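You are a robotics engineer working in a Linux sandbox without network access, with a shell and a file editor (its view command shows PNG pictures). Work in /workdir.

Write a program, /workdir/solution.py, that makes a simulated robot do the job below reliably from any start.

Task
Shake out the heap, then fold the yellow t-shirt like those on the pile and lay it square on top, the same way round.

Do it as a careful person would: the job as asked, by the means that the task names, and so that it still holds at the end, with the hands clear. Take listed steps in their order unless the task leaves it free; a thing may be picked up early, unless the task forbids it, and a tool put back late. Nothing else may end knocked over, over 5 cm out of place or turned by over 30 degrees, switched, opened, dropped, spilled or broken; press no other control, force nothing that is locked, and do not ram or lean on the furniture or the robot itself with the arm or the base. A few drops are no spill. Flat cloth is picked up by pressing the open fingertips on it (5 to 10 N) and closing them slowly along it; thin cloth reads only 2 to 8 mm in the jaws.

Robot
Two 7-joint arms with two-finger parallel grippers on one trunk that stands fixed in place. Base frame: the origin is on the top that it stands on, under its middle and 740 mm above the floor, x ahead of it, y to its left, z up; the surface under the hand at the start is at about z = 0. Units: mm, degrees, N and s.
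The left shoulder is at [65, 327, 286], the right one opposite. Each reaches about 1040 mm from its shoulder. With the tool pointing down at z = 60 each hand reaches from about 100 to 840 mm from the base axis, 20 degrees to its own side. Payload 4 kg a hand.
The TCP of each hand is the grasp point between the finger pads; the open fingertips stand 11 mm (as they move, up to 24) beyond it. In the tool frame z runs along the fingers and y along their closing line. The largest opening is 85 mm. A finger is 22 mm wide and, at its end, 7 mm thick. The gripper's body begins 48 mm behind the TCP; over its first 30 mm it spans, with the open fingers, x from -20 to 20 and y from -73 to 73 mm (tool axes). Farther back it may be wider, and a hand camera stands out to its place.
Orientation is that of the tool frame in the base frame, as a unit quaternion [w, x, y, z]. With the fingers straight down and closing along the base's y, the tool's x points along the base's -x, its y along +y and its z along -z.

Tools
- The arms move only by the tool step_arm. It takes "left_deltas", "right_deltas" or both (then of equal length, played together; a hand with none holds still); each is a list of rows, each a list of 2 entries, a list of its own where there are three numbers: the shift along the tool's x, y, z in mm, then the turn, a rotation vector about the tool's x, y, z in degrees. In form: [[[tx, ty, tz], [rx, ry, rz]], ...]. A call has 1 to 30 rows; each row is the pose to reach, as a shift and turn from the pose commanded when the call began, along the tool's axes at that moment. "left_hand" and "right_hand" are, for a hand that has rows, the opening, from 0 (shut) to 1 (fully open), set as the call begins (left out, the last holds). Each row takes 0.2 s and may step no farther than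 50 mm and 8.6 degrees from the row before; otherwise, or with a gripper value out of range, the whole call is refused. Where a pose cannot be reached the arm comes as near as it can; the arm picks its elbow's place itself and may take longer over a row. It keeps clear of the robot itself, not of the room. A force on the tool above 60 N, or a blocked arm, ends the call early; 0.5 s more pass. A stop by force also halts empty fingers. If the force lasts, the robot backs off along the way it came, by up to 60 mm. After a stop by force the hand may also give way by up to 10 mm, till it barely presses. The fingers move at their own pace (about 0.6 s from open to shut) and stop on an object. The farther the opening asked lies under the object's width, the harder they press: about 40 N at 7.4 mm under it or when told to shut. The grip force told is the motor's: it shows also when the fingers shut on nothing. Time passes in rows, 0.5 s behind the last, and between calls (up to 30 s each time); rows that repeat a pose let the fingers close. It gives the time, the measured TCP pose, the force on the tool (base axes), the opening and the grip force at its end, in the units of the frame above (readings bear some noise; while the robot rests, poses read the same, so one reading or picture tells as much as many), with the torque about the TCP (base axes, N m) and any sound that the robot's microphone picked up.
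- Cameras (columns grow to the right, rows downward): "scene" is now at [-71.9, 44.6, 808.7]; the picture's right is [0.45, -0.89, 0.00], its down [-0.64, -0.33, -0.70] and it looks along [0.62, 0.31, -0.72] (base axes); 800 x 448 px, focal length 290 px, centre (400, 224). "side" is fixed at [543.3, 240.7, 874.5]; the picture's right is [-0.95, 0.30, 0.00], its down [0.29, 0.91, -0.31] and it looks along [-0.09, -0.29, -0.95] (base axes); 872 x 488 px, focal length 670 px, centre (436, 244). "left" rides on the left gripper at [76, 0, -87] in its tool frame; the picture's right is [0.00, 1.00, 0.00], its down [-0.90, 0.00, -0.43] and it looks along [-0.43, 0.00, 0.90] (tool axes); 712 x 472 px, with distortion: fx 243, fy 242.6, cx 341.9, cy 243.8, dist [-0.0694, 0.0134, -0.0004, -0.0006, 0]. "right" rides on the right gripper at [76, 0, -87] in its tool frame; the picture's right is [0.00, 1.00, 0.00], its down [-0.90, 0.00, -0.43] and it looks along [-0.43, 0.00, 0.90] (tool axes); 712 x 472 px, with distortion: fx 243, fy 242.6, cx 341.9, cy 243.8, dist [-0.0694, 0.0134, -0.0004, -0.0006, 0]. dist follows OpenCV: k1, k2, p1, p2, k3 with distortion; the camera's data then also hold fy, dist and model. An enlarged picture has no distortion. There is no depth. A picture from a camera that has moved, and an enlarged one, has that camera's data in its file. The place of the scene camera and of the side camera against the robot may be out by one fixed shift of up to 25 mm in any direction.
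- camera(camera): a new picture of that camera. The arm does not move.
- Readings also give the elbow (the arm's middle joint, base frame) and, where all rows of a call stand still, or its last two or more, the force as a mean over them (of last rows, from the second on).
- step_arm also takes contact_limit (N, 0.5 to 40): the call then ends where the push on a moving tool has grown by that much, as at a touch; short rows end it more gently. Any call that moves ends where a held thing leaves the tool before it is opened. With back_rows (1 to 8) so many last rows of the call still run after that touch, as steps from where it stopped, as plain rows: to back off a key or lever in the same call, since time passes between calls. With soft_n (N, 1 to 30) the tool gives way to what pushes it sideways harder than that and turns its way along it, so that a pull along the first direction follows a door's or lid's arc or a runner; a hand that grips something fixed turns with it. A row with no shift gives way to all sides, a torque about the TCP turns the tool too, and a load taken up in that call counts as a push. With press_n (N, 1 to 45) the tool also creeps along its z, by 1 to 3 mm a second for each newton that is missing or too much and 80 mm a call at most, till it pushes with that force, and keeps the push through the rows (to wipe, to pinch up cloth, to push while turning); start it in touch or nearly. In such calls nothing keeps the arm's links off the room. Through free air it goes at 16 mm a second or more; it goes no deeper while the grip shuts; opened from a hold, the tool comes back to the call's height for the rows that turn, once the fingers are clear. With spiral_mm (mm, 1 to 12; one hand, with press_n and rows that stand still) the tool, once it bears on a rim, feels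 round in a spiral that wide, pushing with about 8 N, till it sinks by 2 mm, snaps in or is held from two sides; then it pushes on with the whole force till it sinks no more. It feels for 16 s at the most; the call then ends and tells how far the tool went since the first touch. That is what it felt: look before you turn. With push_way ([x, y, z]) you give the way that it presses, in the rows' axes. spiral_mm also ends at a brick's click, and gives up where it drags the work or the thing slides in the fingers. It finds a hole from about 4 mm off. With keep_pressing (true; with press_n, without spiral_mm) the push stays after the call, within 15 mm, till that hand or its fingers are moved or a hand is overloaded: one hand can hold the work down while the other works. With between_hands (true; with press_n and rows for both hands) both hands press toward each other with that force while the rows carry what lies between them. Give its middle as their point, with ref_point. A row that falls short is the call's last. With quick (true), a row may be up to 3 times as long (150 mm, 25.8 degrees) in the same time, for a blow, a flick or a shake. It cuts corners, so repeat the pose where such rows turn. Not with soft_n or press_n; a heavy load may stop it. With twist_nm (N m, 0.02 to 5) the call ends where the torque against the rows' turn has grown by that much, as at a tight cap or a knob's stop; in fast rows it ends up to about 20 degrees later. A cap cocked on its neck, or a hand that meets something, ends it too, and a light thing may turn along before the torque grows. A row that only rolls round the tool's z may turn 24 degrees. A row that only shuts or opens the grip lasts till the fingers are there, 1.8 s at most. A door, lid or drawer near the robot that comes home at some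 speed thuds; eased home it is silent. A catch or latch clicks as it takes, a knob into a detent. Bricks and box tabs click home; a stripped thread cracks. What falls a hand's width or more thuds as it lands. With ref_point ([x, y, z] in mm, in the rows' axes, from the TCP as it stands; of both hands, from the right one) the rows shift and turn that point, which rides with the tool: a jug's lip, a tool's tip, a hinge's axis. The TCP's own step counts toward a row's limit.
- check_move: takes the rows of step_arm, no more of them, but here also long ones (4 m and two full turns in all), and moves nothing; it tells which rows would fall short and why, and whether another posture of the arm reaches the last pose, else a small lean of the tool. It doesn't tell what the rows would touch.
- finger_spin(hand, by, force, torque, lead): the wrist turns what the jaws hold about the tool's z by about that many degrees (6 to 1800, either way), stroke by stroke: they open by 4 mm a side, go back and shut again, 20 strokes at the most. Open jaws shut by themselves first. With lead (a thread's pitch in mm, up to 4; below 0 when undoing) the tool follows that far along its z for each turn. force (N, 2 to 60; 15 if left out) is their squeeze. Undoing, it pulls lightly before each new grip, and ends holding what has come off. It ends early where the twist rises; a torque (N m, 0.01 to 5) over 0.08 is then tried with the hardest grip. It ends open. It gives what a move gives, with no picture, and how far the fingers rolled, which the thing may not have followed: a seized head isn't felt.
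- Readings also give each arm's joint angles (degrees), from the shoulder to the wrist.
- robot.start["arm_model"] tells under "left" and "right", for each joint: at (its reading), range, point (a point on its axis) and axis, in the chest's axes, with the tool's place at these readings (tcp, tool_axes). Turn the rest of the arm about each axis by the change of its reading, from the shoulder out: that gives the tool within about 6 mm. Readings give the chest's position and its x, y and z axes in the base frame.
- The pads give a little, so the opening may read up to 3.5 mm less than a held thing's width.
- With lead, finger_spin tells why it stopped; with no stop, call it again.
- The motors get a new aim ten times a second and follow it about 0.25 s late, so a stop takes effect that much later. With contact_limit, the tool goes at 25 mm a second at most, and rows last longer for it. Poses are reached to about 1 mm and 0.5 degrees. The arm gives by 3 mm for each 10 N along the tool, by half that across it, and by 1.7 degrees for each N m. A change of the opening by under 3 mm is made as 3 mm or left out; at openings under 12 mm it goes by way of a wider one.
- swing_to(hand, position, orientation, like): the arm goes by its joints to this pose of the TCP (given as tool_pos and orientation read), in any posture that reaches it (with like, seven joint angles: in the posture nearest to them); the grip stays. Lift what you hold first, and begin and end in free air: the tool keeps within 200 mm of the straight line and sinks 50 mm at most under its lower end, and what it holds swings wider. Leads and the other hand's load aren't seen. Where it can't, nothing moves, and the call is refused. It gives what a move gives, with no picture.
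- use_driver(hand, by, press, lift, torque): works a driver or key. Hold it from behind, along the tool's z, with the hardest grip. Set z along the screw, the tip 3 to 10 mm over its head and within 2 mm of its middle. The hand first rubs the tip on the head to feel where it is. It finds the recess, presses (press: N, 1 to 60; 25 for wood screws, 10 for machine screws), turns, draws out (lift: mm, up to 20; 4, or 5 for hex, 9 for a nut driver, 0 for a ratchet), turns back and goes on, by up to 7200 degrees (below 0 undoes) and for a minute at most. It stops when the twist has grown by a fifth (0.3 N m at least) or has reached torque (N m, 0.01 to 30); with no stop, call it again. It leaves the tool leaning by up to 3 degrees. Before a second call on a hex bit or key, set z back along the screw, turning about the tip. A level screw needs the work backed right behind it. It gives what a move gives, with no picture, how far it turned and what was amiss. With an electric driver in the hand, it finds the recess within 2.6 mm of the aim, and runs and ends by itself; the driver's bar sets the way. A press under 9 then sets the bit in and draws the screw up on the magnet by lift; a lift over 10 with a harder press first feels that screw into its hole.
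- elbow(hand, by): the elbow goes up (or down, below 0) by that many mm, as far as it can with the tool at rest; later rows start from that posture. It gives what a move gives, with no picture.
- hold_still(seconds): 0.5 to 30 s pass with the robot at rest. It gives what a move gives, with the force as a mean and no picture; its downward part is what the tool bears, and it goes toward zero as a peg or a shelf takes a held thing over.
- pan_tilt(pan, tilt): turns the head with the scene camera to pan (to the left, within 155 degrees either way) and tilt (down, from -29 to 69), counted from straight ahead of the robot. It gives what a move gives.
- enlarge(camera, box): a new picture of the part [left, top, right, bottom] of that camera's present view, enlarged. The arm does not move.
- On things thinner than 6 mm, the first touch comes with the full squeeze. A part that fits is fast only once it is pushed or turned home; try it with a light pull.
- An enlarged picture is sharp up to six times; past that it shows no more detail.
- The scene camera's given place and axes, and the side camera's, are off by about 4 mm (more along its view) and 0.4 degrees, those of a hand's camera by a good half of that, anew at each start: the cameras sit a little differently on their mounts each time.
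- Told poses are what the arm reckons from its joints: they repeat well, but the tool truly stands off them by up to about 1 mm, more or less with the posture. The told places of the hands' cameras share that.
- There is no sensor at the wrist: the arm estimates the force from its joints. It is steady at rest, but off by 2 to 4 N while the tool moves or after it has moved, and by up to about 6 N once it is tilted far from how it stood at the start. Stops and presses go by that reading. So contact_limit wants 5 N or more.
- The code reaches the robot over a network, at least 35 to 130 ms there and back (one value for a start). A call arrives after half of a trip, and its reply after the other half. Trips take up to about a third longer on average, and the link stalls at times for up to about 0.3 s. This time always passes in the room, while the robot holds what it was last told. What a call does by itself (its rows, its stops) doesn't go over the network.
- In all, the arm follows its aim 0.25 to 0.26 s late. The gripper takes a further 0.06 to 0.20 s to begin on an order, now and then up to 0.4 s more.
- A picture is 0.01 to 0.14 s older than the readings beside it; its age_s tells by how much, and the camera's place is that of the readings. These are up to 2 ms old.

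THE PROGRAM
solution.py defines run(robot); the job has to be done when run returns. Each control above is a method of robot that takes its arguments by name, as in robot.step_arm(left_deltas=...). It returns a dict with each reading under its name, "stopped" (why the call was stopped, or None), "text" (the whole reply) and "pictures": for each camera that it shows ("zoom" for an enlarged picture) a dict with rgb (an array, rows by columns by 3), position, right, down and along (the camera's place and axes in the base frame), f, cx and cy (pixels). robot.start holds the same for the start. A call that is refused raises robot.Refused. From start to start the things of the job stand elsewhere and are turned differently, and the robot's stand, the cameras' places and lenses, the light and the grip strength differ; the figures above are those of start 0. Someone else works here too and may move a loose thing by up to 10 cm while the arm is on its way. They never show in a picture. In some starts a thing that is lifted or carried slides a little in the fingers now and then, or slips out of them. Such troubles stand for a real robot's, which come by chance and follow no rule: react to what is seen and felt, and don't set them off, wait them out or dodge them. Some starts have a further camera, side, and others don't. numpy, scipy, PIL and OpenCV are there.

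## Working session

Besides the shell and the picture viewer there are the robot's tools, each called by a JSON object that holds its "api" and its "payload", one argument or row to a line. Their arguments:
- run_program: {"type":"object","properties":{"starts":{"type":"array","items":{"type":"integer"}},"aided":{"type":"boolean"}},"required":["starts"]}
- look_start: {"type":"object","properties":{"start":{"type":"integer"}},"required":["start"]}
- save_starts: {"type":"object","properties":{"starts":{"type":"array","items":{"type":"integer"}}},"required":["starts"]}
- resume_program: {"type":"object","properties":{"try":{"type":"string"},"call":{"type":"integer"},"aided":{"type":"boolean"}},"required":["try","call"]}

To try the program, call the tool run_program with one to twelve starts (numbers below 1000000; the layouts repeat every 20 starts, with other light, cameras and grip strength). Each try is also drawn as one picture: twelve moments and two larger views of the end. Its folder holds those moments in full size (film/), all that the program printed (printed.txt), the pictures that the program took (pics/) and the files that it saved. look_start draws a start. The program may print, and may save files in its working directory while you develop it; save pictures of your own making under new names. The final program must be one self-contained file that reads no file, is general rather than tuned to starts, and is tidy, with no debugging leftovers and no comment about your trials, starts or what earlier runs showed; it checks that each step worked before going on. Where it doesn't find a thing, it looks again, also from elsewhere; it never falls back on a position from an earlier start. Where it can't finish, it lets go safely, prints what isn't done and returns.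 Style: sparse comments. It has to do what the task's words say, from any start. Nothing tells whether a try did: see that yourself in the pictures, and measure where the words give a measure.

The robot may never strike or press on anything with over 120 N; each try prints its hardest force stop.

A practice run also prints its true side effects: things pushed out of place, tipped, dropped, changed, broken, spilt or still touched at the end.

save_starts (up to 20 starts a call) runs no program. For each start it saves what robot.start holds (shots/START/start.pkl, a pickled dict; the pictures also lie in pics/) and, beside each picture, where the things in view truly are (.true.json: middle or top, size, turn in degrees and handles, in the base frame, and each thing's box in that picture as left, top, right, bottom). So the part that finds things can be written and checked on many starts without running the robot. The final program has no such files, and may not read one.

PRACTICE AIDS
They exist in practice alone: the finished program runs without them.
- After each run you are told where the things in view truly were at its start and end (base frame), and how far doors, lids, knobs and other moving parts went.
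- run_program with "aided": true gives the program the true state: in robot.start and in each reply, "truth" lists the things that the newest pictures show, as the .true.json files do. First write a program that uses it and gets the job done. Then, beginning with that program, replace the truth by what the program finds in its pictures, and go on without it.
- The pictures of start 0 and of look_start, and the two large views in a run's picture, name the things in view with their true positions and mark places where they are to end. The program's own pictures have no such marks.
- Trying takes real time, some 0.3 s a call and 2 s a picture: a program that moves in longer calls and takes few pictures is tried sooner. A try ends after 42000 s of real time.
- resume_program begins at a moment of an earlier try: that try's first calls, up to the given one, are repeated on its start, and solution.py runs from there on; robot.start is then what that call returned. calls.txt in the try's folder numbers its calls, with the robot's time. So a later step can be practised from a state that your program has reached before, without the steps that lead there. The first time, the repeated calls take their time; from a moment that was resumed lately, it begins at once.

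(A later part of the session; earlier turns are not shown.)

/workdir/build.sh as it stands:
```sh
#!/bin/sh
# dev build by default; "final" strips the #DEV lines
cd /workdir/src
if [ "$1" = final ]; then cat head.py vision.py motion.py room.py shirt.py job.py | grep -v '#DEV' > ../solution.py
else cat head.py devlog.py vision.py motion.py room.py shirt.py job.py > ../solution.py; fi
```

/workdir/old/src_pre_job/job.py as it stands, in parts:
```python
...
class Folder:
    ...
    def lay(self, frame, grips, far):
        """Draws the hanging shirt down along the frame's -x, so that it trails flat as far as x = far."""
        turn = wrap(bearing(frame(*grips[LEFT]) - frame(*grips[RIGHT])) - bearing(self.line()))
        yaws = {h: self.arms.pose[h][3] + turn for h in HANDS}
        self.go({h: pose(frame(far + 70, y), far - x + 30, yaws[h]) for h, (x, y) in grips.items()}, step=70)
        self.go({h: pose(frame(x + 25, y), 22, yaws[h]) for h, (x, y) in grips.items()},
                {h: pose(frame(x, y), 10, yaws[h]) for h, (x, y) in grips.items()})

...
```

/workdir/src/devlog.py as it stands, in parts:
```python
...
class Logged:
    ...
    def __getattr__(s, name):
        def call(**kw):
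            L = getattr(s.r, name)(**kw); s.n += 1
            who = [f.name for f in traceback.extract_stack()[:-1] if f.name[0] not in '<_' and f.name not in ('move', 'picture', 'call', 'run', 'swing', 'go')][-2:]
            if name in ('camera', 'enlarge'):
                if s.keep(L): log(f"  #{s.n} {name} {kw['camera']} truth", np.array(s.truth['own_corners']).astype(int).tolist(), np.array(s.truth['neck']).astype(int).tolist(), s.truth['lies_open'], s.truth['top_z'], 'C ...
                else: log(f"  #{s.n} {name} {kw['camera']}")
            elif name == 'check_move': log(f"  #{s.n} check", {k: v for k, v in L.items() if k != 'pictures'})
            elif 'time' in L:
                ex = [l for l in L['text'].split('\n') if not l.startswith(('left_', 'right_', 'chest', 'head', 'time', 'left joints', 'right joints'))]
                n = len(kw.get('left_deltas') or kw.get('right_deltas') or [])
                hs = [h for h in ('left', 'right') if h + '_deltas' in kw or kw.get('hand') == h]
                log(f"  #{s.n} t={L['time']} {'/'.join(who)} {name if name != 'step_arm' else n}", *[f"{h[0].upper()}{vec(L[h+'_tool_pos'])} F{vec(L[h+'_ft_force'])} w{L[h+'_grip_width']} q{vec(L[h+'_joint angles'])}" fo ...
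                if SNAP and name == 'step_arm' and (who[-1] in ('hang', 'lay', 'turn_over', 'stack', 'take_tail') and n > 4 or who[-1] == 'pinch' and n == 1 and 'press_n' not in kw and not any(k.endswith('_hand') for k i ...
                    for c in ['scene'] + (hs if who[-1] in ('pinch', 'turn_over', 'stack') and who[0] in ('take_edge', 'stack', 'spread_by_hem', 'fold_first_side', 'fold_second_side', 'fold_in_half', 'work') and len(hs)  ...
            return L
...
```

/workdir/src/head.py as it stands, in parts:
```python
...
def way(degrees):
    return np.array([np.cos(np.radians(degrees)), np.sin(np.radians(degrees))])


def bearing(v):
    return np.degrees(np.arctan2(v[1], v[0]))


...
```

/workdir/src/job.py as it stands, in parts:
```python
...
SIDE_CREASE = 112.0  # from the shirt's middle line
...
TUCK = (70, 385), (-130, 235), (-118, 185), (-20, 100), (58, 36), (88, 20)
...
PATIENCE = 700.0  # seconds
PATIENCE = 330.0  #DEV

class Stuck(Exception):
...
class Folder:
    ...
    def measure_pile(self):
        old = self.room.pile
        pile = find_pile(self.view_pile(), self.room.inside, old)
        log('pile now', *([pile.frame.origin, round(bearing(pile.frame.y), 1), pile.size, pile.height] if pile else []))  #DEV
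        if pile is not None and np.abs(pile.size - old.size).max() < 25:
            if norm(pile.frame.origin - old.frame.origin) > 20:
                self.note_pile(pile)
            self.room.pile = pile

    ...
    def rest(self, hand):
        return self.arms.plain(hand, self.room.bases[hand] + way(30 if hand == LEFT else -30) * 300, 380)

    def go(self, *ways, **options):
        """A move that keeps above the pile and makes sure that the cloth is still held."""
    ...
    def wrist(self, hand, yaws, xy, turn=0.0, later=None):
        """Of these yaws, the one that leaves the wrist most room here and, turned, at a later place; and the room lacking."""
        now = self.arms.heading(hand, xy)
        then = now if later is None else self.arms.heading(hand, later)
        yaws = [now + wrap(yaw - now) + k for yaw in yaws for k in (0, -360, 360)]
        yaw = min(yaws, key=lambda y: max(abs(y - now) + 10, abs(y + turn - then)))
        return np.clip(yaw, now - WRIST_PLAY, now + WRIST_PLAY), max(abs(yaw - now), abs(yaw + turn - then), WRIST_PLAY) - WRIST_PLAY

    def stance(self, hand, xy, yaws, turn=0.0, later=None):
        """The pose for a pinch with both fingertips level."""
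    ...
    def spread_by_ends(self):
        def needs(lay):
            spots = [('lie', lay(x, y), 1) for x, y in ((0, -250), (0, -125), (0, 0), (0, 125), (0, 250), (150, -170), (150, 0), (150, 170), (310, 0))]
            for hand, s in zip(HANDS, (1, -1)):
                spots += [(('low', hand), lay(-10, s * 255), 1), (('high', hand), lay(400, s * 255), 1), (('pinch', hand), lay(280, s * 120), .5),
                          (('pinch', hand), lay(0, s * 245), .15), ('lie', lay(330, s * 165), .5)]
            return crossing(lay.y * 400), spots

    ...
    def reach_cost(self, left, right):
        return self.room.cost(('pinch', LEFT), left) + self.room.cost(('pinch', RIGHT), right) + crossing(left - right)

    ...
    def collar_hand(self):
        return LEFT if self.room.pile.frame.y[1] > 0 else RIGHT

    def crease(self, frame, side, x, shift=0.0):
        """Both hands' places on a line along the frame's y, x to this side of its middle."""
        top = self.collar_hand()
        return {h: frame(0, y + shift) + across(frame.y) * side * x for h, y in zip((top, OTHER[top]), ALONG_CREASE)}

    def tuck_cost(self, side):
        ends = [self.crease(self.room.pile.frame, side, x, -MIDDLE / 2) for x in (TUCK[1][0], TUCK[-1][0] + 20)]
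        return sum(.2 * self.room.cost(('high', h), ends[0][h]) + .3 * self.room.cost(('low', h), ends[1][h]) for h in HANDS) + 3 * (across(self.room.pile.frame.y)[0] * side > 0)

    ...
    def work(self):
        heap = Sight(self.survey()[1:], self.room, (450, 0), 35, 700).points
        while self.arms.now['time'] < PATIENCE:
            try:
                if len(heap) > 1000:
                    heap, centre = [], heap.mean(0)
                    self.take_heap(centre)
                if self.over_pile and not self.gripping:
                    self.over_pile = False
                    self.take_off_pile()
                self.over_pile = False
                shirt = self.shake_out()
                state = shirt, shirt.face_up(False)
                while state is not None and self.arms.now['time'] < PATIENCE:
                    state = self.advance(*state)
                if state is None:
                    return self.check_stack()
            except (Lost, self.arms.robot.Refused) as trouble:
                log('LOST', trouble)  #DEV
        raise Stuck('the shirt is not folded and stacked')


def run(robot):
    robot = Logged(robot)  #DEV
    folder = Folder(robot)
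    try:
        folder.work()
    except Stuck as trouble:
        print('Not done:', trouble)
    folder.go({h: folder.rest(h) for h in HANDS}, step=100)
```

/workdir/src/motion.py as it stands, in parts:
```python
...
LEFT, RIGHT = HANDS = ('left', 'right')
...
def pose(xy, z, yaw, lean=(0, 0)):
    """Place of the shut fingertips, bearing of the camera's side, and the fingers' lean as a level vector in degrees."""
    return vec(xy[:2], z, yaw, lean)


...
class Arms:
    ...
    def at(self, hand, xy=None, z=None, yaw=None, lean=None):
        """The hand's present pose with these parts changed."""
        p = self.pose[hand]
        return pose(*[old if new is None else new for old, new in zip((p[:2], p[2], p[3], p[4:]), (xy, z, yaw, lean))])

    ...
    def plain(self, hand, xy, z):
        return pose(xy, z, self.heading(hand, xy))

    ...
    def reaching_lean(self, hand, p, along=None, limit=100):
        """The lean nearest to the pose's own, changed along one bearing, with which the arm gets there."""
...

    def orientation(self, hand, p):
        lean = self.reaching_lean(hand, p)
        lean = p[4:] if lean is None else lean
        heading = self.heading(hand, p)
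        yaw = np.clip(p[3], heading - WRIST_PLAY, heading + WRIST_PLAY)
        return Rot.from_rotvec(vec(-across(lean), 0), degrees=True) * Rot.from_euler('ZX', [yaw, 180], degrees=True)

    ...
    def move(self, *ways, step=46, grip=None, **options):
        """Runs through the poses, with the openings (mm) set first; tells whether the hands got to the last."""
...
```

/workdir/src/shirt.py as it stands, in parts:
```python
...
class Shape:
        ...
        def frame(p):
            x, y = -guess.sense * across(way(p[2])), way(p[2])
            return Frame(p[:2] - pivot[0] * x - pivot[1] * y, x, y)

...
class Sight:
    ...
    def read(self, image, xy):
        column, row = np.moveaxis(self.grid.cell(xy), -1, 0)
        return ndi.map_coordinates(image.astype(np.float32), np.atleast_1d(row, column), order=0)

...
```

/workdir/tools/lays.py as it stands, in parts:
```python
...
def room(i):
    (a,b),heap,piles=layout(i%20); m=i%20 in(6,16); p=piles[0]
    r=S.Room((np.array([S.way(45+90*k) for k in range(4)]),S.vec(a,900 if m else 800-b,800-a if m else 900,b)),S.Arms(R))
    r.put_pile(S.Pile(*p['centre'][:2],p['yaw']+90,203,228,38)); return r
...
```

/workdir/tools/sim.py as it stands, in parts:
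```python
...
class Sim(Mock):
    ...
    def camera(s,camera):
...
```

```bash
cd /workdir && cat src/room.py src/shirt.py
```

```text
# ---------------------------------------------------------------- table and pile

class Frame:
    """Level axes, of either handedness."""

    def __init__(self, origin, x, y):
        self.origin, self.x, self.y, self.axes = origin, x, y, np.array([x, y])
        self.sense = np.sign(across(x) @ y)

    def __call__(self, x, y):
        return self.origin + x * self.x + y * self.y

    def place(self, xy):
        return self.origin + xy @ self.axes

    def local(self, xy):
        return (xy - self.origin) @ self.axes.T


class Pile:
    """A box whose frame has y toward the collar."""

    def __init__(self, x, y, heading, width, length, height):
        self.frame = Frame(vec(x, y), way(heading - 90), way(heading))
        self.size, self.height = vec(width, length), height

    def distance(self, xy):
        beyond = np.abs(self.frame.local(xy)) - self.size / 2
        return norm(np.maximum(beyond, 0)) + np.minimum(beyond.max(-1), 0)

    def sight_gap(self, eye, xy, z=0.0):
        """How far the lines from the eye to these places at height z pass beside the pile."""
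        levels = (eye[2] - np.linspace(8, self.height, 4)) / (eye[2] - z)
        return np.min([self.distance(eye[:2] + (xy - eye[:2]) * k) for k in levels], 0)


def solid(mask, radius):
    return morph(ndi.binary_fill_holes(morph(mask, cv2.MORPH_CLOSE, radius)), cv2.MORPH_OPEN, 1)


def ink(rgb, cloth, res):
    """How strongly each cell of the cloth is printed on: darker and greyer than the cloth around it."""
    usual = cv2.medianBlur(rgb, 2 * int(22 / res) + 1).astype(np.float32) + 5
    rgb = rgb.astype(np.float32) + 5
    greyer = rgb[..., 2] / rgb[..., 0] - usual[..., 2] / usual[..., 0]
    darker = 1 - rgb[..., 0] / usual[..., 0]
    return morph(cloth, cv2.MORPH_ERODE, 9 / res) * np.clip(np.minimum(greyer - .03, darker) / .1, 0, 1)


def find_pile(pics, inside, old=None):
    """The folded pile: the squarest yellow thing on the table, with the print at the end away from its collar."""
    grid = Grid((350, 0), 800, 4) if old is None else Grid(old.frame.origin, 280, 4)
    views = [look_down(pic, grid, 35) for pic in pics]
    shown = sum(seen * 1.0 for _, seen in views)
    cloth = sum((solid(yellow(rgb), 1) & seen) * 1.0 for rgb, seen in views) > .7 * shown
    depth = ndi.distance_transform_edt(solid(cloth & (inside(grid.xy) > 0), 1)) * grid.res
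    cores, count = ndi.label(depth > 65)
    best = (.8, None)
    for core in range(1, count + 1):
        blob = (ndi.distance_transform_edt(cores != core) * grid.res < 90) & (depth > 0)
        box = cv2.minAreaRect(grid.xy[morph(blob, cv2.MORPH_OPEN, 4)].astype(np.float32))
        best = max(best, (blob.sum() * grid.res ** 2 / np.prod(np.add(box[1], grid.res)), box), key=lambda b: b[0])
    if best[1] is None:
        return None
    centre, (length, width), heading = best[1]
    return fit_pile(pics, Pile(*centre, heading, width, length, 40 if old is None else old.height))


def fit_pile(pics, guess):
    """Takes the height from the print's parallax, the box from its outline, and the way round from the print's place."""
    grid = Grid(guess.frame.origin, 240, 2)
    rims, prints = [], []
    for pic in filter(on_hand, pics):
        eye = vec(pic['position'])
        rgb, seen = look_down(pic, grid, guess.height)
        cloth = solid(yellow(rgb), 2)
        rim = grid.xy[cloth & ~morph(cloth, cv2.MORPH_ERODE, 1) & morph(seen, cv2.MORPH_ERODE, 3)][::3]
        rims.append((eye, rim[np.abs(guess.sight_gap(eye, rim, guess.height)) < 25]))
        top = guess.distance(grid.xy) < -5
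        if (cloth & seen)[top].mean() > .85:
            prints.append((eye, cv2.GaussianBlur(ink(rgb, cloth & seen & top, grid.res), (0, 0), 1.2)))
    if not prints or sum(len(rim) for _, rim in rims) < 100 or max(p.sum() for _, p in prints) < 5:
        return None

    def printed(z):
        cells = [grid.cell(eye[:2] + (grid.xy - eye[:2]) * (eye[2] - guess.height) / (eye[2] - z)) for eye, _ in prints]
        return sum(cv2.remap(p, c.astype(np.float32), None, cv2.INTER_LINEAR) for (_, p), c in zip(prints, cells))

    def misfit(p):
        return vec(*[Pile(*p, height).sight_gap(eye, rim, guess.height) for eye, rim in rims])

    height = guess.height if len(prints) < 2 else max(np.arange(16, 90, 2.0), key=lambda z: (printed(z) ** 2).sum())
    start = vec(guess.frame.origin, bearing(guess.frame.y), guess.size)
    x, y, heading, width, length = optimize.least_squares(misfit, start, loss='cauchy', f_scale=5, max_nfev=25).x
    away = vec(x, y) - grid.xy.reshape(-1, 2)[cv2.GaussianBlur(printed(height), (0, 0), 12).argmax()]
    quarter = int(np.round(wrap(bearing(away) - heading) / 90))
    return Pile(x, y, heading + 90 * quarter, *((length, width) if quarter % 2 else (width, length)), height)


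def short(value, wanted):
    return (np.maximum(wanted - value, 0) / 10) ** 2


def crossing(line):
    """What it costs to have the left hand this far from the right one."""
    return short(-abs(wrap(bearing(line) - 90)), -45 - norm(line) / 12) * 2


class Room:
    """The free table, as maps of what it costs to put cloth or a hand at each place."""

    def __init__(self, table, arms):
        self.normals, self.offsets = table
        self.bases = {h: arms.shoulder[h][:2] for h in HANDS}
        self.grid = Grid((300, 0), 1200, 5)

    def inside(self, xy):
        return (self.offsets - xy @ self.normals.T).min(-1)

    def put_pile(self, pile):
        self.pile, xy = pile, self.grid.xy
        edge, beside, mast = self.inside(xy), np.maximum(pile.distance(xy), -40), norm(xy)
        out = {h: norm(xy - self.bases[h]) for h in HANDS}
        posts = np.minimum(mast - 10, np.minimum(*out.values())) - 48
        roomy = .004 * (short(edge, 90) + short(beside, 110))
        self.maps = {'lie': .15 * short(edge, 5) + .25 * short(beside, 20) + .5 * short(posts, 0) + roomy,
                     'flat': short(edge, 8) + short(beside, 22) + short(posts, 15) + roomy}
        for h in HANDS:
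            aside = np.abs(bearing((xy - self.bases[h]).T).T)
            body = short(mast, 170) + short(out[OTHER[h]], 160) + short(out[h], 170) + 9 * short(-aside, -66)
            self.maps['high', h] = body + .03 * short(-out[h], -720)
            self.maps['low', h] = body + .05 * short(out[h], 260) + .05 * short(-out[h], -730) + .02 * short(beside, 30)
            self.maps['pinch', h] = (body + .08 * short(out[h], 270) + .08 * short(-out[h], -700) + short(-out[h], -820)
                                     + short(edge, 30) + short(beside, 48) + roomy)

    def cost(self, kind, xy):
        column, row = np.clip(np.round(self.grid.cell(xy)).astype(int), 0, 2 * self.grid.n).T
        return self.maps[kind][row, column]

    def place(self, needs, senses=(1, -1)):
        """The cheapest frame and its cost; needs(frame) gives the cost of its direction and a list of (map, place, weight)."""
        n, best = self.grid.n, (np.inf, None)
        for angle, sense in itertools.product(np.arange(0, 360, 5.0), senses):
            x, y = -sense * across(way(angle)), way(angle)
            total, spots = needs(Frame(vec(0, 0), x, y))
            if total > 30:
                continue
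            for kind, spot, weight in spots:
                column, row = n + np.round(spot / self.grid.res).astype(int)
                total = total + weight * self.maps[kind][row - 110:row + 111:2, column - 70:column + 91:2]
            row, column = np.unravel_index(total.argmin(), total.shape)
            if total.min() < best[0]:
                best = total.min(), Frame(self.grid.place((n - 70 + 2 * column, n - 110 + 2 * row)), x, y)
        return best

    def floor(self, xy):
        """The lowest safe height of the fingertips."""
        return np.interp(self.pile.distance(xy), [18, 30], [self.pile.height + 16, -30])


# ---------------------------------------------------------------- the shirt

# The flat shirt: x from its middle line, y from the hem to the collar.
HALF = np.array([(176, 0), (178, 291), (222, 276), (275, 371), (150, 438), (66, 468), (52, 479)], float)
OUTLINE = np.vstack([HALF, (0, 467), HALF[::-1] * [-1, 1]])
BODY, MIDDLE = 176.0, 238.0  # half the width, and where it is folded in half
PRINT = vec(0, 300)
HEM, SLEEVE, SHOULDER = vec(155, 21), vec(245, 361), vec(135, 421)
# Where the shirt can be held, and how much less well than at a corner.
HOLDS = (HEM, 0), (SLEEVE, 0), (SHOULDER, 1), (vec(195, 390), 2), (vec(72, 442), 4), (vec(110, 21), 5), (vec(155, 75), 5)
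WAIST = np.array([(140, MIDDLE + 1), (-140, MIDDLE + 1)])
SHEET = Grid((0, MIDDLE), 440, 3)

Hold = collections.namedtuple('Hold', 'point place inward flat flaw')


class Lost(Exception):
    pass


class Shape:
    """An outline that can be matched to the cloth's rim."""

    def __init__(self, *polygons):
        inside = np.any([SHEET.fill(p) for p in polygons], 0)
        self.field = SHEET.res * (ndi.distance_transform_edt(~inside) - ndi.distance_transform_edt(inside))
        self.field -= np.sign(self.field) * SHEET.res / 2
        self.edge = SHEET.xy[inside & (self.field > -2)]
        self.core = SHEET.xy[::3, ::3][self.field[::3, ::3] < -12]

    def outside(self, xy):
        return ndi.map_coordinates(self.field, SHEET.cell(np.atleast_2d(xy)).T[::-1], order=1, mode='nearest')

    def match(self, rim, guess):
        pivot = guess.local(rim.mean(0))

        def frame(p):
            x, y = -guess.sense * across(way(p[2])), way(p[2])
            return Frame(p[:2] - pivot[0] * x - pivot[1] * y, x, y)

        best = vec(rim.mean(0), bearing(guess.y))
        for scale in (15, 5):
            best = optimize.least_squares(lambda p: self.outside(frame(p).local(rim)), best, loss='cauchy', f_scale=scale, max_nfev=25).x
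        return frame(best)


FLAT = Shape(OUTLINE)
HALVED = Shape(np.maximum(OUTLINE - (0, MIDDLE), (-np.inf, 0)), np.array([(BODY, 0), (BODY, MIDDLE), (-BODY, MIDDLE), (-BODY, 0)]))


class Sight:
    """The hands' pictures merged into one view of the cloth from above, at height z."""

    def __init__(self, pics, room, centre, z, half=440):
        self.grid = grid = Grid(centre, half, 2.5)
        slant, cloth, self.ink = np.full(grid.xy.shape[:2], np.inf), False, 0
        for pic in pics:
            eye = vec(pic['position'])
            rgb, seen = look_down(pic, grid, z)
            angle = norm(grid.xy - eye[:2]) / eye[2]
            take = seen & (angle < slant) & (room.pile.sight_gap(eye, grid.xy, z) > 12)
            found = solid(yellow(rgb), 1)
            slant, cloth = np.where(take, angle, slant), np.where(take, found, cloth)
            self.ink = np.where(take, ink(rgb, found, grid.res), self.ink)
        self.known = np.isfinite(slant) & (room.inside(grid.xy) > 0)
        parts, _ = ndi.label(morph(cloth & self.known, cv2.MORPH_OPEN, 2))
        areas = np.bincount(parts.ravel()) * grid.res ** 2
        areas[0] = 0
        self.cloth = cloth & self.known & morph(areas[parts] > max(1200, areas.max() / 8), cv2.MORPH_DILATE, 4)
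        self.bare = self.known & ~self.cloth
        rim = self.cloth & morph(self.bare, cv2.MORPH_DILATE, 1)
        self.points, self.rim = grid.xy[self.cloth], grid.xy[rim]
        self.from_rim = ndi.distance_transform_edt(~rim) * grid.res

    def read(self, image, xy):
        column, row = np.moveaxis(self.grid.cell(xy), -1, 0)
        return ndi.map_coordinates(image.astype(np.float32), np.atleast_1d(row, column), order=0)

    def traced(self, line, slack=9):
        """The share of these places that the cloth's rim runs along."""
        return np.mean((self.read(self.from_rim, line) < slack) & (self.read(self.known, line) > 0))

    def crossed(self, line, slack=14):
        """The share of these places that are in view but far from the cloth's rim."""
        return np.mean((self.read(self.from_rim, line) > slack) & (self.read(self.known, line) > 0))

    def end(self, tip):
        """Where to pinch an end of the cloth, the direction inward, and how blunt or hidden that end is."""
        near = self.points[norm(self.points - tip) < 45]
        inward = unit(near.mean(0) - tip)
        hidden = 1 - self.read(self.bare, tip - inward * 10)[0]
        return tip + inward * 20, inward, len(near) * self.grid.res ** 2 / 300 + 30 * hidden

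    def print_near(self, xy):
        """The middle of the print, if it shows near this place."""
        weights = self.ink[self.cloth] * (norm(self.points - xy) < 110)
        log('   ink', round(weights.sum() * 6.25))  #DEV
        return weights @ self.points / weights.sum() if weights.sum() * self.grid.res ** 2 > 200 else None


def hanging(left, right):
    """The shirt's frame as it hangs from these two points: y toward the left hand, x down its longer flap."""
    middle, line = (left + right) / 2, unit(left - right)
    depths = (OUTLINE - middle) @ across(line)
    return Frame(middle, across(line) * (1 if depths.max() > -depths.min() - 4 * np.sign(across(line)[1]) else -1), line)


def mirrored(hung, point):
    return hung.place(hung.local(point) * [-1, 1])


def single(hung, point):
    """Whether this point lies on the longer flap, clear of the other one."""
    return hung.local(point)[0] > 45 and FLAT.outside(mirrored(hung, point))[0] > 15


def doubled(hung):
    """The share of the shirt that is in the shorter flap."""
    return np.mean(hung.local(FLAT.core)[:, 0] < -15)


class Shirt:
    """Explains a sight as the shirt, doubled over between two grips. Its frame places the flap that trails farther."""

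    def __init__(self, sight, lay, span):
        self.sight, self.lay = sight, lay
        raster = Grid((220, 0), 390, 6)
        places = lay.place(raster.xy)
        cloth = sight.read(sight.cloth, places) > 0
        weight = sight.read(sight.known, places) * np.clip((raster.xy[..., 0] + 30) / 110, .2, 1)

        def overlap(grips, shift):
            moved, flaps = Frame(shift[:2], way(shift[2]), way(shift[2] + 90)), hanging(*grips).local(OUTLINE)
            model = raster.fill(moved.place(flaps)) | raster.fill(moved.place(flaps * [-1, 1]))
            model &= raster.xy[..., 0] > min(shift[0], -10) - 10
            return weight[model & cloth].sum() / (weight[model | cloth].sum() + 1)

        def refine(grips):
            shift, best = start, overlap(grips, start)
            for step in (16, 16, 16, 8, 8, 4):
                for change in np.vstack([np.eye(3), -np.eye(3)]) * [step, step, step / 4]:
                    score = overlap(grips, shift + change)
                    if score > best:
                        shift, best = shift + change, score
            return best, grips, shift

        ring = cv2.findContours((FLAT.field < -18).astype(np.uint8), cv2.RETR_EXTERNAL, cv2.CHAIN_APPROX_NONE)[0][0]
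        ring, start = SHEET.place(ring[::8, 0]), vec(-20, 0, 0)
        pairs = [(a, b) for a in ring[ring[:, 0] >= 0] for b in ring if abs(norm(a - b) - np.clip(span, 150, 520)) < 50]
        pairs = sorted(pairs, key=lambda grips: -overlap(grips, start))[:16]
        self.fit, self.grips, shift = max(map(refine, pairs), key=lambda r: r[0])
        self.hung = hanging(*self.grips)
        origin, x, y = lay.place(Frame(shift[:2], way(shift[2]), way(shift[2] + 90)).place(self.hung.local(np.eye(3)[:, 1:])))
        self.frame = Frame(origin, x - origin, y - origin)
        rim = sight.rim[lay.local(sight.rim)[:, 0] > 40][::3]
        if len(rim) > 30:
            self.frame = FLAT.match(rim, self.frame)

    def edge_near(self, point, radius=50):
        return self.frame.place(FLAT.edge[norm(FLAT.edge - point) < radius])

    def face_up(self, if_covered):
        """Whether the longer flap lies face up."""
        on_flap = self.hung.local(PRINT)[0] > 0
        if self.sight.print_near(self.frame.place(PRINT if on_flap else mirrored(self.hung, PRINT))) is not None:
            return on_flap
        return if_covered and not single(self.hung, PRINT) if on_flap else True

    def holds(self):
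        """Where the shirt can be taken: parts that lie flat and clear, and the two ends that it was laid by."""
        found = []
        for point, flaw in [(p * [side, 1], flaw) for p, flaw in HOLDS for side in (1, -1)]:
            edge = self.edge_near(point)
            if single(self.hung, point) and self.sight.traced(edge) > .45 + self.sight.crossed(edge):
                found.append(Hold(point, self.frame.place(point), unit((vec(0, MIDDLE) - point) @ self.frame.axes), True, flaw))
        points = self.sight.points[self.lay.local(self.sight.points)[:, 0] < 70]
        for grip, sign in zip(self.grips, (1, -1)):
            point = min((HEM, SLEEVE), key=lambda p: norm(p - np.abs(grip))) * [np.sign(grip[0]), 1]
            if norm(point - grip) < 60 and len(points):
                spot, inward, blunt = self.sight.end(points[np.argmax(points @ (sign * self.lay.y - .3 * self.lay.x))])
                if blunt < 8:
                    found.append(Hold(point, spot, inward, False, 2))
        return found

    def waist_lies_clear(self):
        sight, core = self.sight, FLAT.core[self.hung.local(FLAT.core)[:, 0] > 45]
        bare = sight.read(sight.bare, self.frame.place(core))
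        waist = (np.abs(core[:, 1] - MIDDLE + 40) < 90) & (np.abs(core[:, 0]) < BODY - 15)
        seams = [self.edge_near(vec(side * BODY, MIDDLE - 80), 80) for side in (1, -1)]
        ends = max(sight.traced(self.edge_near(vec(0, y), 150)) for y in (0, 2 * MIDDLE))
        log('   waist', [bool(single(self.hung, w)) for w in WAIST], np.round([doubled(self.hung), bare.mean(), bare[waist].mean(), *map(sight.traced, seams), *map(sight.crossed, seams), ends], 2).tolist())  #DEV
        return (all(single(self.hung, w) for w in WAIST) and bare.mean() < .14 and bare[waist].mean() < .02 and ends > .25
                and max(map(sight.traced, seams)) > .6 and max(map(sight.crossed, seams)) < .35)
```

```bash
cd /workdir; ls tools runs; cat src/xk.py
```

```text
runs:
002_start0
003_start0
003_start15
003_start4
003_start8
004_start0
004_start1
004_start10
004_start11
004_start12
004_start13
004_start15
004_start18
004_start2
004_start3
004_start7
004_start9
005_start0
005_start1
005_start2
005_start3
005_start4
005_start5
005_start6
005_start7
005_start8
005_start9
006_start14
006_start16
006_start18
006_start19
006_start26
006_start36
007_start0
007_start12
007_start18
007_start2
007_start4
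007_start7
008_start0
009_start0
010_start0

tools:
brief.sh
crop.py
env.py
fits.py
geo.py
layouts.py
lays.py
mock.py
plans.py
reach.py
sheet.py
sim.py
simx.py
t_lay.py
t_mock.py
t_pile.py
t_table.py
tables.pkl
tops.py

TAB={0:(659,535),1:(762,477),2:(812,382),3:(717,390),4:(470,529),5:(462,527),6:(527,767),7:(710,424),8:(470,537),9:(770,377),10:(775,479),11:(720,429),12:(662,532),13:(712,437),14:(462,532),15:(663,530),16:(477,662),17:(462,537),18:(708,382),19:(815,332)}
PIL=[(329,371,149),(354,420,140),(350,575,125),(267,421,117),(188,134,108),(219,154,129),(583,-187,55),(282,391,127),(214,202,137),(315,524,130),(364,379,111),(283,461,114),(331,280,115),(296,412,105),(215,146,141),(308,315,127),(447,-184,48),(234,157,143),(347,447,139),(286,562,123)]
class Stop(Exception): pass
def run(robot):
    global SNAP
    SNAP = False
    raw = robot; robot = Logged(robot); f = Folder(robot); arms = f.arms
    for hand in HANDS: arms.swing(hand, arms.plain(hand, arms.shoulder[hand][:2] + (270, 0), 420))
    def check(name, *ways):
        rows, _ = arms.rows(ways, 140, 24)
        try: t = raw.check_move(**arms.deltas(rows[:30]))['text']
        except raw.Refused as e: t = 'REFUSED short ' + str(e)
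        log('CHECK', name, len(rows), 'ok' if 'short' not in t else t.replace('\n', ' | '))
        if 'short' in t: log('      rows', *[f"{k+1}:L{r[LEFT][0]}R{r[RIGHT][0]}" for k, r in enumerate(rows)])
    here = [t for t in robot.start['truth'] if 'yaw' in t] if robot.start.get('truth') else []
    for i in range(20):
        (a, b), m = TAB[i], i in (6, 16)
        f.room = Room((np.array([way(45 + 90 * k) for k in range(4)]), vec(a, 900 if m else 800 - b, 800 - a if m else 900, b)), arms)
        f.note_pile(Pile(*PIL[i], 203, 228, 41)); pile = f.room.pile; M = vec(-1, 1)
        for sense in (1, -1):
            l, r = WAIST; fs = sense * hanging(l, r).sense; best = []
            for side in (1, -1):
                sp = f.crease(Frame(vec(0, MIDDLE), vec(1, 0), vec(0, 1)), side * fs, SIDE_CREASE); c, lay = f.plan(l, r, sense, [(sp[LEFT], sp[RIGHT])]); best.append((c + f.tuck_cost(side), lay))
            lay = min(best, key=lambda b: b[0])[1]
            if i in (0, 4, 6, 16, 19) or sense == 1 and i == 7: arms.move({h: arms.viewpoint(h, lay(100, 0) + (0, 130 * s)) for h, s in zip(HANDS, (1, -1))}, step=100, grip={h: 38 for h in HANDS})
            frame = Frame(lay(-PLEAT, 0), -across(lay.x), lay.x); turn = wrap(bearing(pile.frame.y) - bearing(frame.y))
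            for side, facing in itertools.product((1, -1), (0, 180)):
                starts = f.crease(frame, side, SIDE_CREASE)
                path = [(f.crease(pile.frame, side, x, -120), pile.height + z) for x, z in TUCK]
                yaws, ends = [bearing(frame.y) + facing], path[-1][0]
                lack = [f.wrist(h, yaws, starts[h], turn, ends[h])[1] for h in HANDS]
                cost = f.reach_cost(starts[LEFT], starts[RIGHT]) + f.tuck_cost(side) + sum((x / 8) ** 2 for x in lack)
                spots = {h: f.stance(h, starts[h], yaws, turn, ends[h]) for h in HANDS}
                tuck = [{h: pose(at[h], z, spots[h][3] + turn) for h in HANDS} for at, z in path]
                over, down, up = ({h: pose(p, z, p[3], p[4:]) for h, p in spots.items()} for z in (240, 5, 400))
                if cost < 60: check(f'{i} stack sense {sense} c {bearing(frame.y):.0f} side {side} facing {facing} cost {cost:.0f} lack {vec(lack)}', over, down, up, *tuck)
            for name, l, r in (('s', SLEEVE, SLEEVE * M), ('h', HEM, HEM * M), ('o', SHOULDER, SHOULDER * M), ('w', *WAIST)):
                c, ly = (0, lay) if name == 'w' else f.plan(l, r, sense, [(WAIST[0], WAIST[1]), (WAIST[1], WAIST[0])])
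                depth, half = hanging(l, r).local(OUTLINE)[:, 0].max(), norm(l - r) / 2
                yw = {h: f.wrist(h, bearing(ly.y) + vec(0, 180), ly(depth, s * half), 0, ly(0, s * half))[0] for h, s in zip(HANDS, (1, -1))}
                check(f'{i} lay {name} sense {sense} cost {c:.0f}', *[{h: pose(ly(x, s * half), z, yw[h]) for h, s in zip(HANDS, (1, -1))} for x, z in ((depth * .6, depth + 95), (depth + 50, depth + 10), (25, 22), (-42, 12))])
```

```bash
cd /workdir && python3 - <<'E'
import re
p='src/job.py'; s=open(p).read()
s=s.replace("PATIENCE = 330.0  #DEV","PATIENCE = 250.0  #DEV")
s=s.replace("""(('pinch', hand), lay(0, s * 245), .15), ('lie', lay(330, s * 165), .5)]""","""(('pinch', hand), lay(0, s * 245), .15), ('lie', lay(330, s * 165), .5), ('lie', lay(-20, s * 255), 1.5)]""")
s=s.replace("np.abs(pile.size - old.size).max() < 25","np.abs(pile.size - old.size).max() < 16")
s=s.replace("""        for side, facing in itertools.product((1, -1), (0, 180)):
            starts = self.crease(frame, side, SIDE_CREASE)
            path = [(self.crease(pile.frame, side, x, -length / 2 - 1), pile.height + z) for x, z in TUCK]
            yaws, ends = [bearing(frame.y) + facing], path[-1][0]
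            cost = self.reach_cost(starts[LEFT], starts[RIGHT]) + self.tuck_cost(side)
            cost += sum((self.wrist(h, yaws, starts[h], turn, ends[h])[1] / 8) ** 2 for h in HANDS)
            spots = {h: self.stance(h, starts[h], yaws, turn, ends[h]) for h in HANDS}
            options.append((cost, side, spots, [{h: pose(at[h], z, spots[h][3] + turn) for h in HANDS} for at, z in path]))
""","""        for side, facing in itertools.product((1, -1), (0, 180)):
            starts = self.crease(frame, side, SIDE_CREASE)
            path = [(self.crease(pile.frame, side, x, -length / 2 - 1), pile.height + z) for x, z in TUCK]
            yaws, ends = [bearing(frame.y) + facing], path[-1][0]
            cost = self.reach_cost(starts[LEFT], starts[RIGHT]) + self.tuck_cost(side)
            cost += sum((self.wrist(h, yaws, starts[h], turn, ends[h])[1] / 8) ** 2 for h in HANDS)
            spots = {h: self.stance(h, starts[h], yaws, turn, ends[h]) for h in HANDS}
            tuck = [{h: pose(at[h], z, spots[h][3] + turn) for h in HANDS} for at, z in path]
            options.append((cost, side, spots, tuck))
            options.append((cost + 6, side, spots, [{h: arms.leaning(h, p, bearing(pile.frame.x)) for h, p in w.items()} for w in tuck]))
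""")
s=s.replace("""        raise Stuck('the shirt is not folded and stacked')

""","""        raise Stuck('the shirt is not folded and stacked')

    def withdraw(self):
        \"\"\"Puts down whatever is still held, and takes the hands clear one after the other.\"\"\"
        arms, held = self.arms, list(self.gripping)
        self.gripping = set()
        if held:
            arms.move({h: arms.at(h, z=120) for h in held}, contact_limit=15)
            arms.move(grip={h: 60 for h in held})
        for hand in HANDS:
            arms.move({hand: arms.at(hand, z=max(arms.pose[hand][2], 250))}, {hand: self.rest(hand)}, step=100)

""")
s=s.replace("    folder.go({h: folder.rest(h) for h in HANDS}, step=100)","    folder.withdraw()")
s=s.replace("self.arms.plain(hand, self.room.bases[hand] + way(30","self.arms.plain(hand, self.arms.shoulder[hand][:2] + way(30")
open(p,'w').write(s)
p='src/motion.py'; s=open(p).read()
s=s.replace("""    def orientation(self, hand, p):""","""    def leaning(self, hand, p, along):
        lean = self.reaching_lean(hand, p, along, 45)
        return p if lean is None else pose(p, p[2], p[3], lean)

    def orientation(self, hand, p):""")
open(p,'w').write(s)
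p='src/devlog.py'; s=open(p).read()
i=s.index("                if SNAP and name"); j=s.index("            return L")
s=s[:i]+"""                if SNAP and name == 'step_arm' and (who[-1] in ('spread', 'shake', 'stack', 'take_tail') and n > 4):
                    for c in ['side' if 'side' in s.start['pictures'] else 'scene'] + (hs[:1] if who[-1] == 'stack' else []): s.camera(camera=c)
"""+s[j:]
open(p,'w').write(s)
E
./build.sh && (timeout 200 python3 tools/sim.py 0 2>&1 | tail -5); tail -5 /tmp/m0/log.txt | cut -c1-220
```

```text
0 t 125 box [-100. -119.] [101.  89.] neck [-14.  83.] [] []
  #98 t=122.7 check_stack/view_pile 3 L[266. 452. 364.] F[0. 0. 0.] w85.0 q[-17. -14.  10. 108.   3.  82.  -4.] R[ 320. -480.  404.] F[0. 0. 0.] w28.0 q[-2. -3. 27. 91.  1. 91. -1.]  
  #99 camera left
stack [-0. -0.] -0.1 [201. 228.] 36.0
  #100 t=123.6 withdraw 2 L[320. 480. 404.] F[0. 0. 0.] w85.0 q[-18.  -2.  12.  91.   0.  91.  -0.]  
  #101 t=124.5 withdraw 2 R[ 320. -480.  404.] F[0. 0. 0.] w28.0 q[-7. -3. 22. 91.  1. 91. -1.]  
```

{"api": "run_program", "payload": {
  "starts": [100,101,103,105,106,109],
  "aided": true
}}

```text
start 100: the program ran to its end; ended at 268 s after 213 calls; force stops 0; side effects: none; picture: runs/011_start100/film.png
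truly, at the start (base frame, mm): yellow t-shirt middle [623.0, 85.0, 35.0], its own corners (two of the hem, then the upper outer ends) [[676.0, 146.0, 2.0], [643.0, 75.0, 1.0], [535.0, 133.0, 1.0], [718.0, 88.0, 3.0]], the middle of its top edge [525.0, 44.0, 2.0], 18% lying open; folded yellow t-shirt middle [329.0, 371.0, 31.0], turned 59.0 degrees; folded yellow t-shirt middle [322.0, 368.0, 10.0], turned 57.0 degrees
truly, at the end (base frame, mm): yellow t-shirt middle [373.0, -32.0, 34.0], its own corners (two of the hem, then the upper outer ends) [[450.0, -72.0, 11.0], [365.0, -79.0, 2.0], [305.0, -25.0, 3.0], [347.0, 9.0, 39.0]], the middle of its top edge [382.0, -66.0, 7.0], 16% lying open; folded yellow t-shirt middle [329.0, 371.0, 31.0], turned 59.0 degrees; folded yellow t-shirt middle [322.0, 368.0, 10.0], turned 57.0 degrees
Not done: the shirt is not folded and stacked

start 101: the program ran to its end; ended at 271 s after 160 calls; force stops 0; side effects: none; picture: runs/011_start101/film.png
truly, at the start (base frame, mm): yellow t-shirt middle [666.0, 207.0, 35.0], its own corners (two of the hem, then the upper outer ends) [[702.0, 279.0, 2.0], [688.0, 202.0, 1.0], [568.0, 231.0, 1.0], [757.0, 233.0, 3.0]], the middle of its top edge [581.0, 143.0, 2.0], 17% lying open; folded yellow t-shirt middle [354.0, 420.0, 31.0], turned 50.0 degrees; folded yellow t-shirt middle [348.0, 419.0, 10.0], turned 48.0 degrees
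truly, at the end (base frame, mm): yellow t-shirt middle [367.0, -164.0, 41.0], its own corners (two of the hem, then the upper outer ends) [[293.0, -127.0, 2.0], [320.0, -158.0, 73.0], [329.0, -246.0, 13.0], [390.0, -95.0, 7.0]], the middle of its top edge [384.0, -216.0, 8.0], 14% lying open; folded yellow t-shirt middle [346.0, 426.0, 31.0], turned 50.0 degrees; folded yellow t-shirt middle [344.0, 422.0, 10.0], turned 49.0 degrees
Not done: the shirt is not folded and stacked

start 103: the program ran to its end; ended at 266 s after 163 calls; force stops 0; side effects: none; picture: runs/011_start103/film.png
truly, at the start (base frame, mm): yellow t-shirt middle [537.0, 203.0, 35.0], its own corners (two of the hem, then the upper outer ends) [[590.0, 264.0, 2.0], [558.0, 193.0, 1.0], [449.0, 251.0, 1.0], [632.0, 206.0, 3.0]], the middle of its top edge [439.0, 162.0, 2.0], 17% lying open; folded yellow t-shirt middle [267.0, 421.0, 31.0], turned 27.0 degrees; folded yellow t-shirt middle [267.0, 421.0, 10.0], turned 25.0 degrees
truly, at the end (base frame, mm): yellow t-shirt middle [421.0, 144.0, 14.0], its own corners (two of the hem, then the upper outer ends) [[626.0, 359.0, 2.0], [424.0, 208.0, 2.0], [249.0, 19.0, 9.0], [398.0, 174.0, 1.0]], the middle of its top edge [314.0, 1.0, 2.0], 32% lying open; folded yellow t-shirt middle [267.0, 421.0, 31.0], turned 27.0 degrees; folded yellow t-shirt middle [267.0, 421.0, 10.0], turned 25.0 degrees
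Not done: the shirt is not folded and stacked

start 105: the program ran to its end; ended at 272 s after 158 calls; force stops 0; side effects: none; picture: runs/011_start105/film.png
truly, at the start (base frame, mm): yellow t-shirt middle [412.0, -22.0, 35.0], its own corners (two of the hem, then the upper outer ends) [[466.0, 37.0, 2.0], [432.0, -33.0, 1.0], [325.0, 28.0, 1.0], [506.0, -22.0, 3.0]], the middle of its top edge [312.0, -60.0, 2.0], 17% lying open; folded yellow t-shirt middle [219.0, 154.0, 31.0], turned 39.0 degrees; folded yellow t-shirt middle [222.0, 157.0, 10.0], turned 38.0 degrees
truly, at the end (base frame, mm): yellow t-shirt middle [446.0, -110.0, 1.0], its own corners (two of the hem, then the upper outer ends) [[451.0, 180.0, 3.0], [182.0, 0.0, 20.0], [321.0, -362.0, 8.0], [613.0, -58.0, 24.0]], the middle of its top edge [532.0, -221.0, -68.0], 80% lying open
Not done: the shirt is not folded and stacked

start 106: the program ran to its end; ended at 256 s after 150 calls; force stops 0; side effects: none; picture: runs/011_start106/film.png
truly, at the start (base frame, mm): yellow t-shirt middle [393.0, -457.0, 35.0], its own corners (two of the hem, then the upper outer ends) [[448.0, -517.0, 2.0], [380.0, -477.0, 1.0], [450.0, -375.0, 1.0], [386.0, -552.0, 3.0]], the middle of its top edge [364.0, -355.0, 2.0], 17% lying open; folded yellow t-shirt middle [583.0, -187.0, 31.0], turned -35.0 degrees; folded yellow t-shirt middle [580.0, -180.0, 10.0], turned -36.0 degrees
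truly, at the end (base frame, mm): yellow t-shirt middle [355.0, 73.0, 6.0], its own corners (two of the hem, then the upper outer ends) [[340.0, 381.0, 2.0], [444.0, 97.0, 8.0], [130.0, -133.0, 11.0], [606.0, 102.0, 1.0]], the middle of its top edge [414.0, -112.0, 2.0], 68% lying open
Not done: the shirt is not folded and stacked

start 109: the program ran to its end; ended at 182 s after 117 calls; force stops 0; side effects: none; picture: runs/011_start109/film.png
truly, at the start (base frame, mm): yellow t-shirt middle [518.0, 326.0, 35.0], its own corners (two of the hem, then the upper outer ends) [[581.0, 378.0, 2.0], [537.0, 313.0, 1.0], [440.0, 389.0, 1.0], [613.0, 314.0, 3.0]], the middle of its top edge [415.0, 303.0, 2.0], 17% lying open; folded yellow t-shirt middle [315.0, 524.0, 31.0], turned 40.0 degrees; folded yellow t-shirt middle [317.0, 527.0, 10.0], turned 39.0 degrees
truly, at the end (base frame, mm): yellow t-shirt middle [318.0, 507.0, 52.0], its own corners (two of the hem, then the upper outer ends) [[200.0, 553.0, 52.0], [263.0, 589.0, 43.0], [267.0, 504.0, 43.0], [317.0, 530.0, 50.0]], the middle of its top edge [229.0, 593.0, 45.0], 28% lying open; folded yellow t-shirt middle [293.0, 505.0, 31.0], turned 46.0 degrees; folded yellow t-shirt middle [297.0, 506.0, 10.0], turned 39.0 degrees
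```

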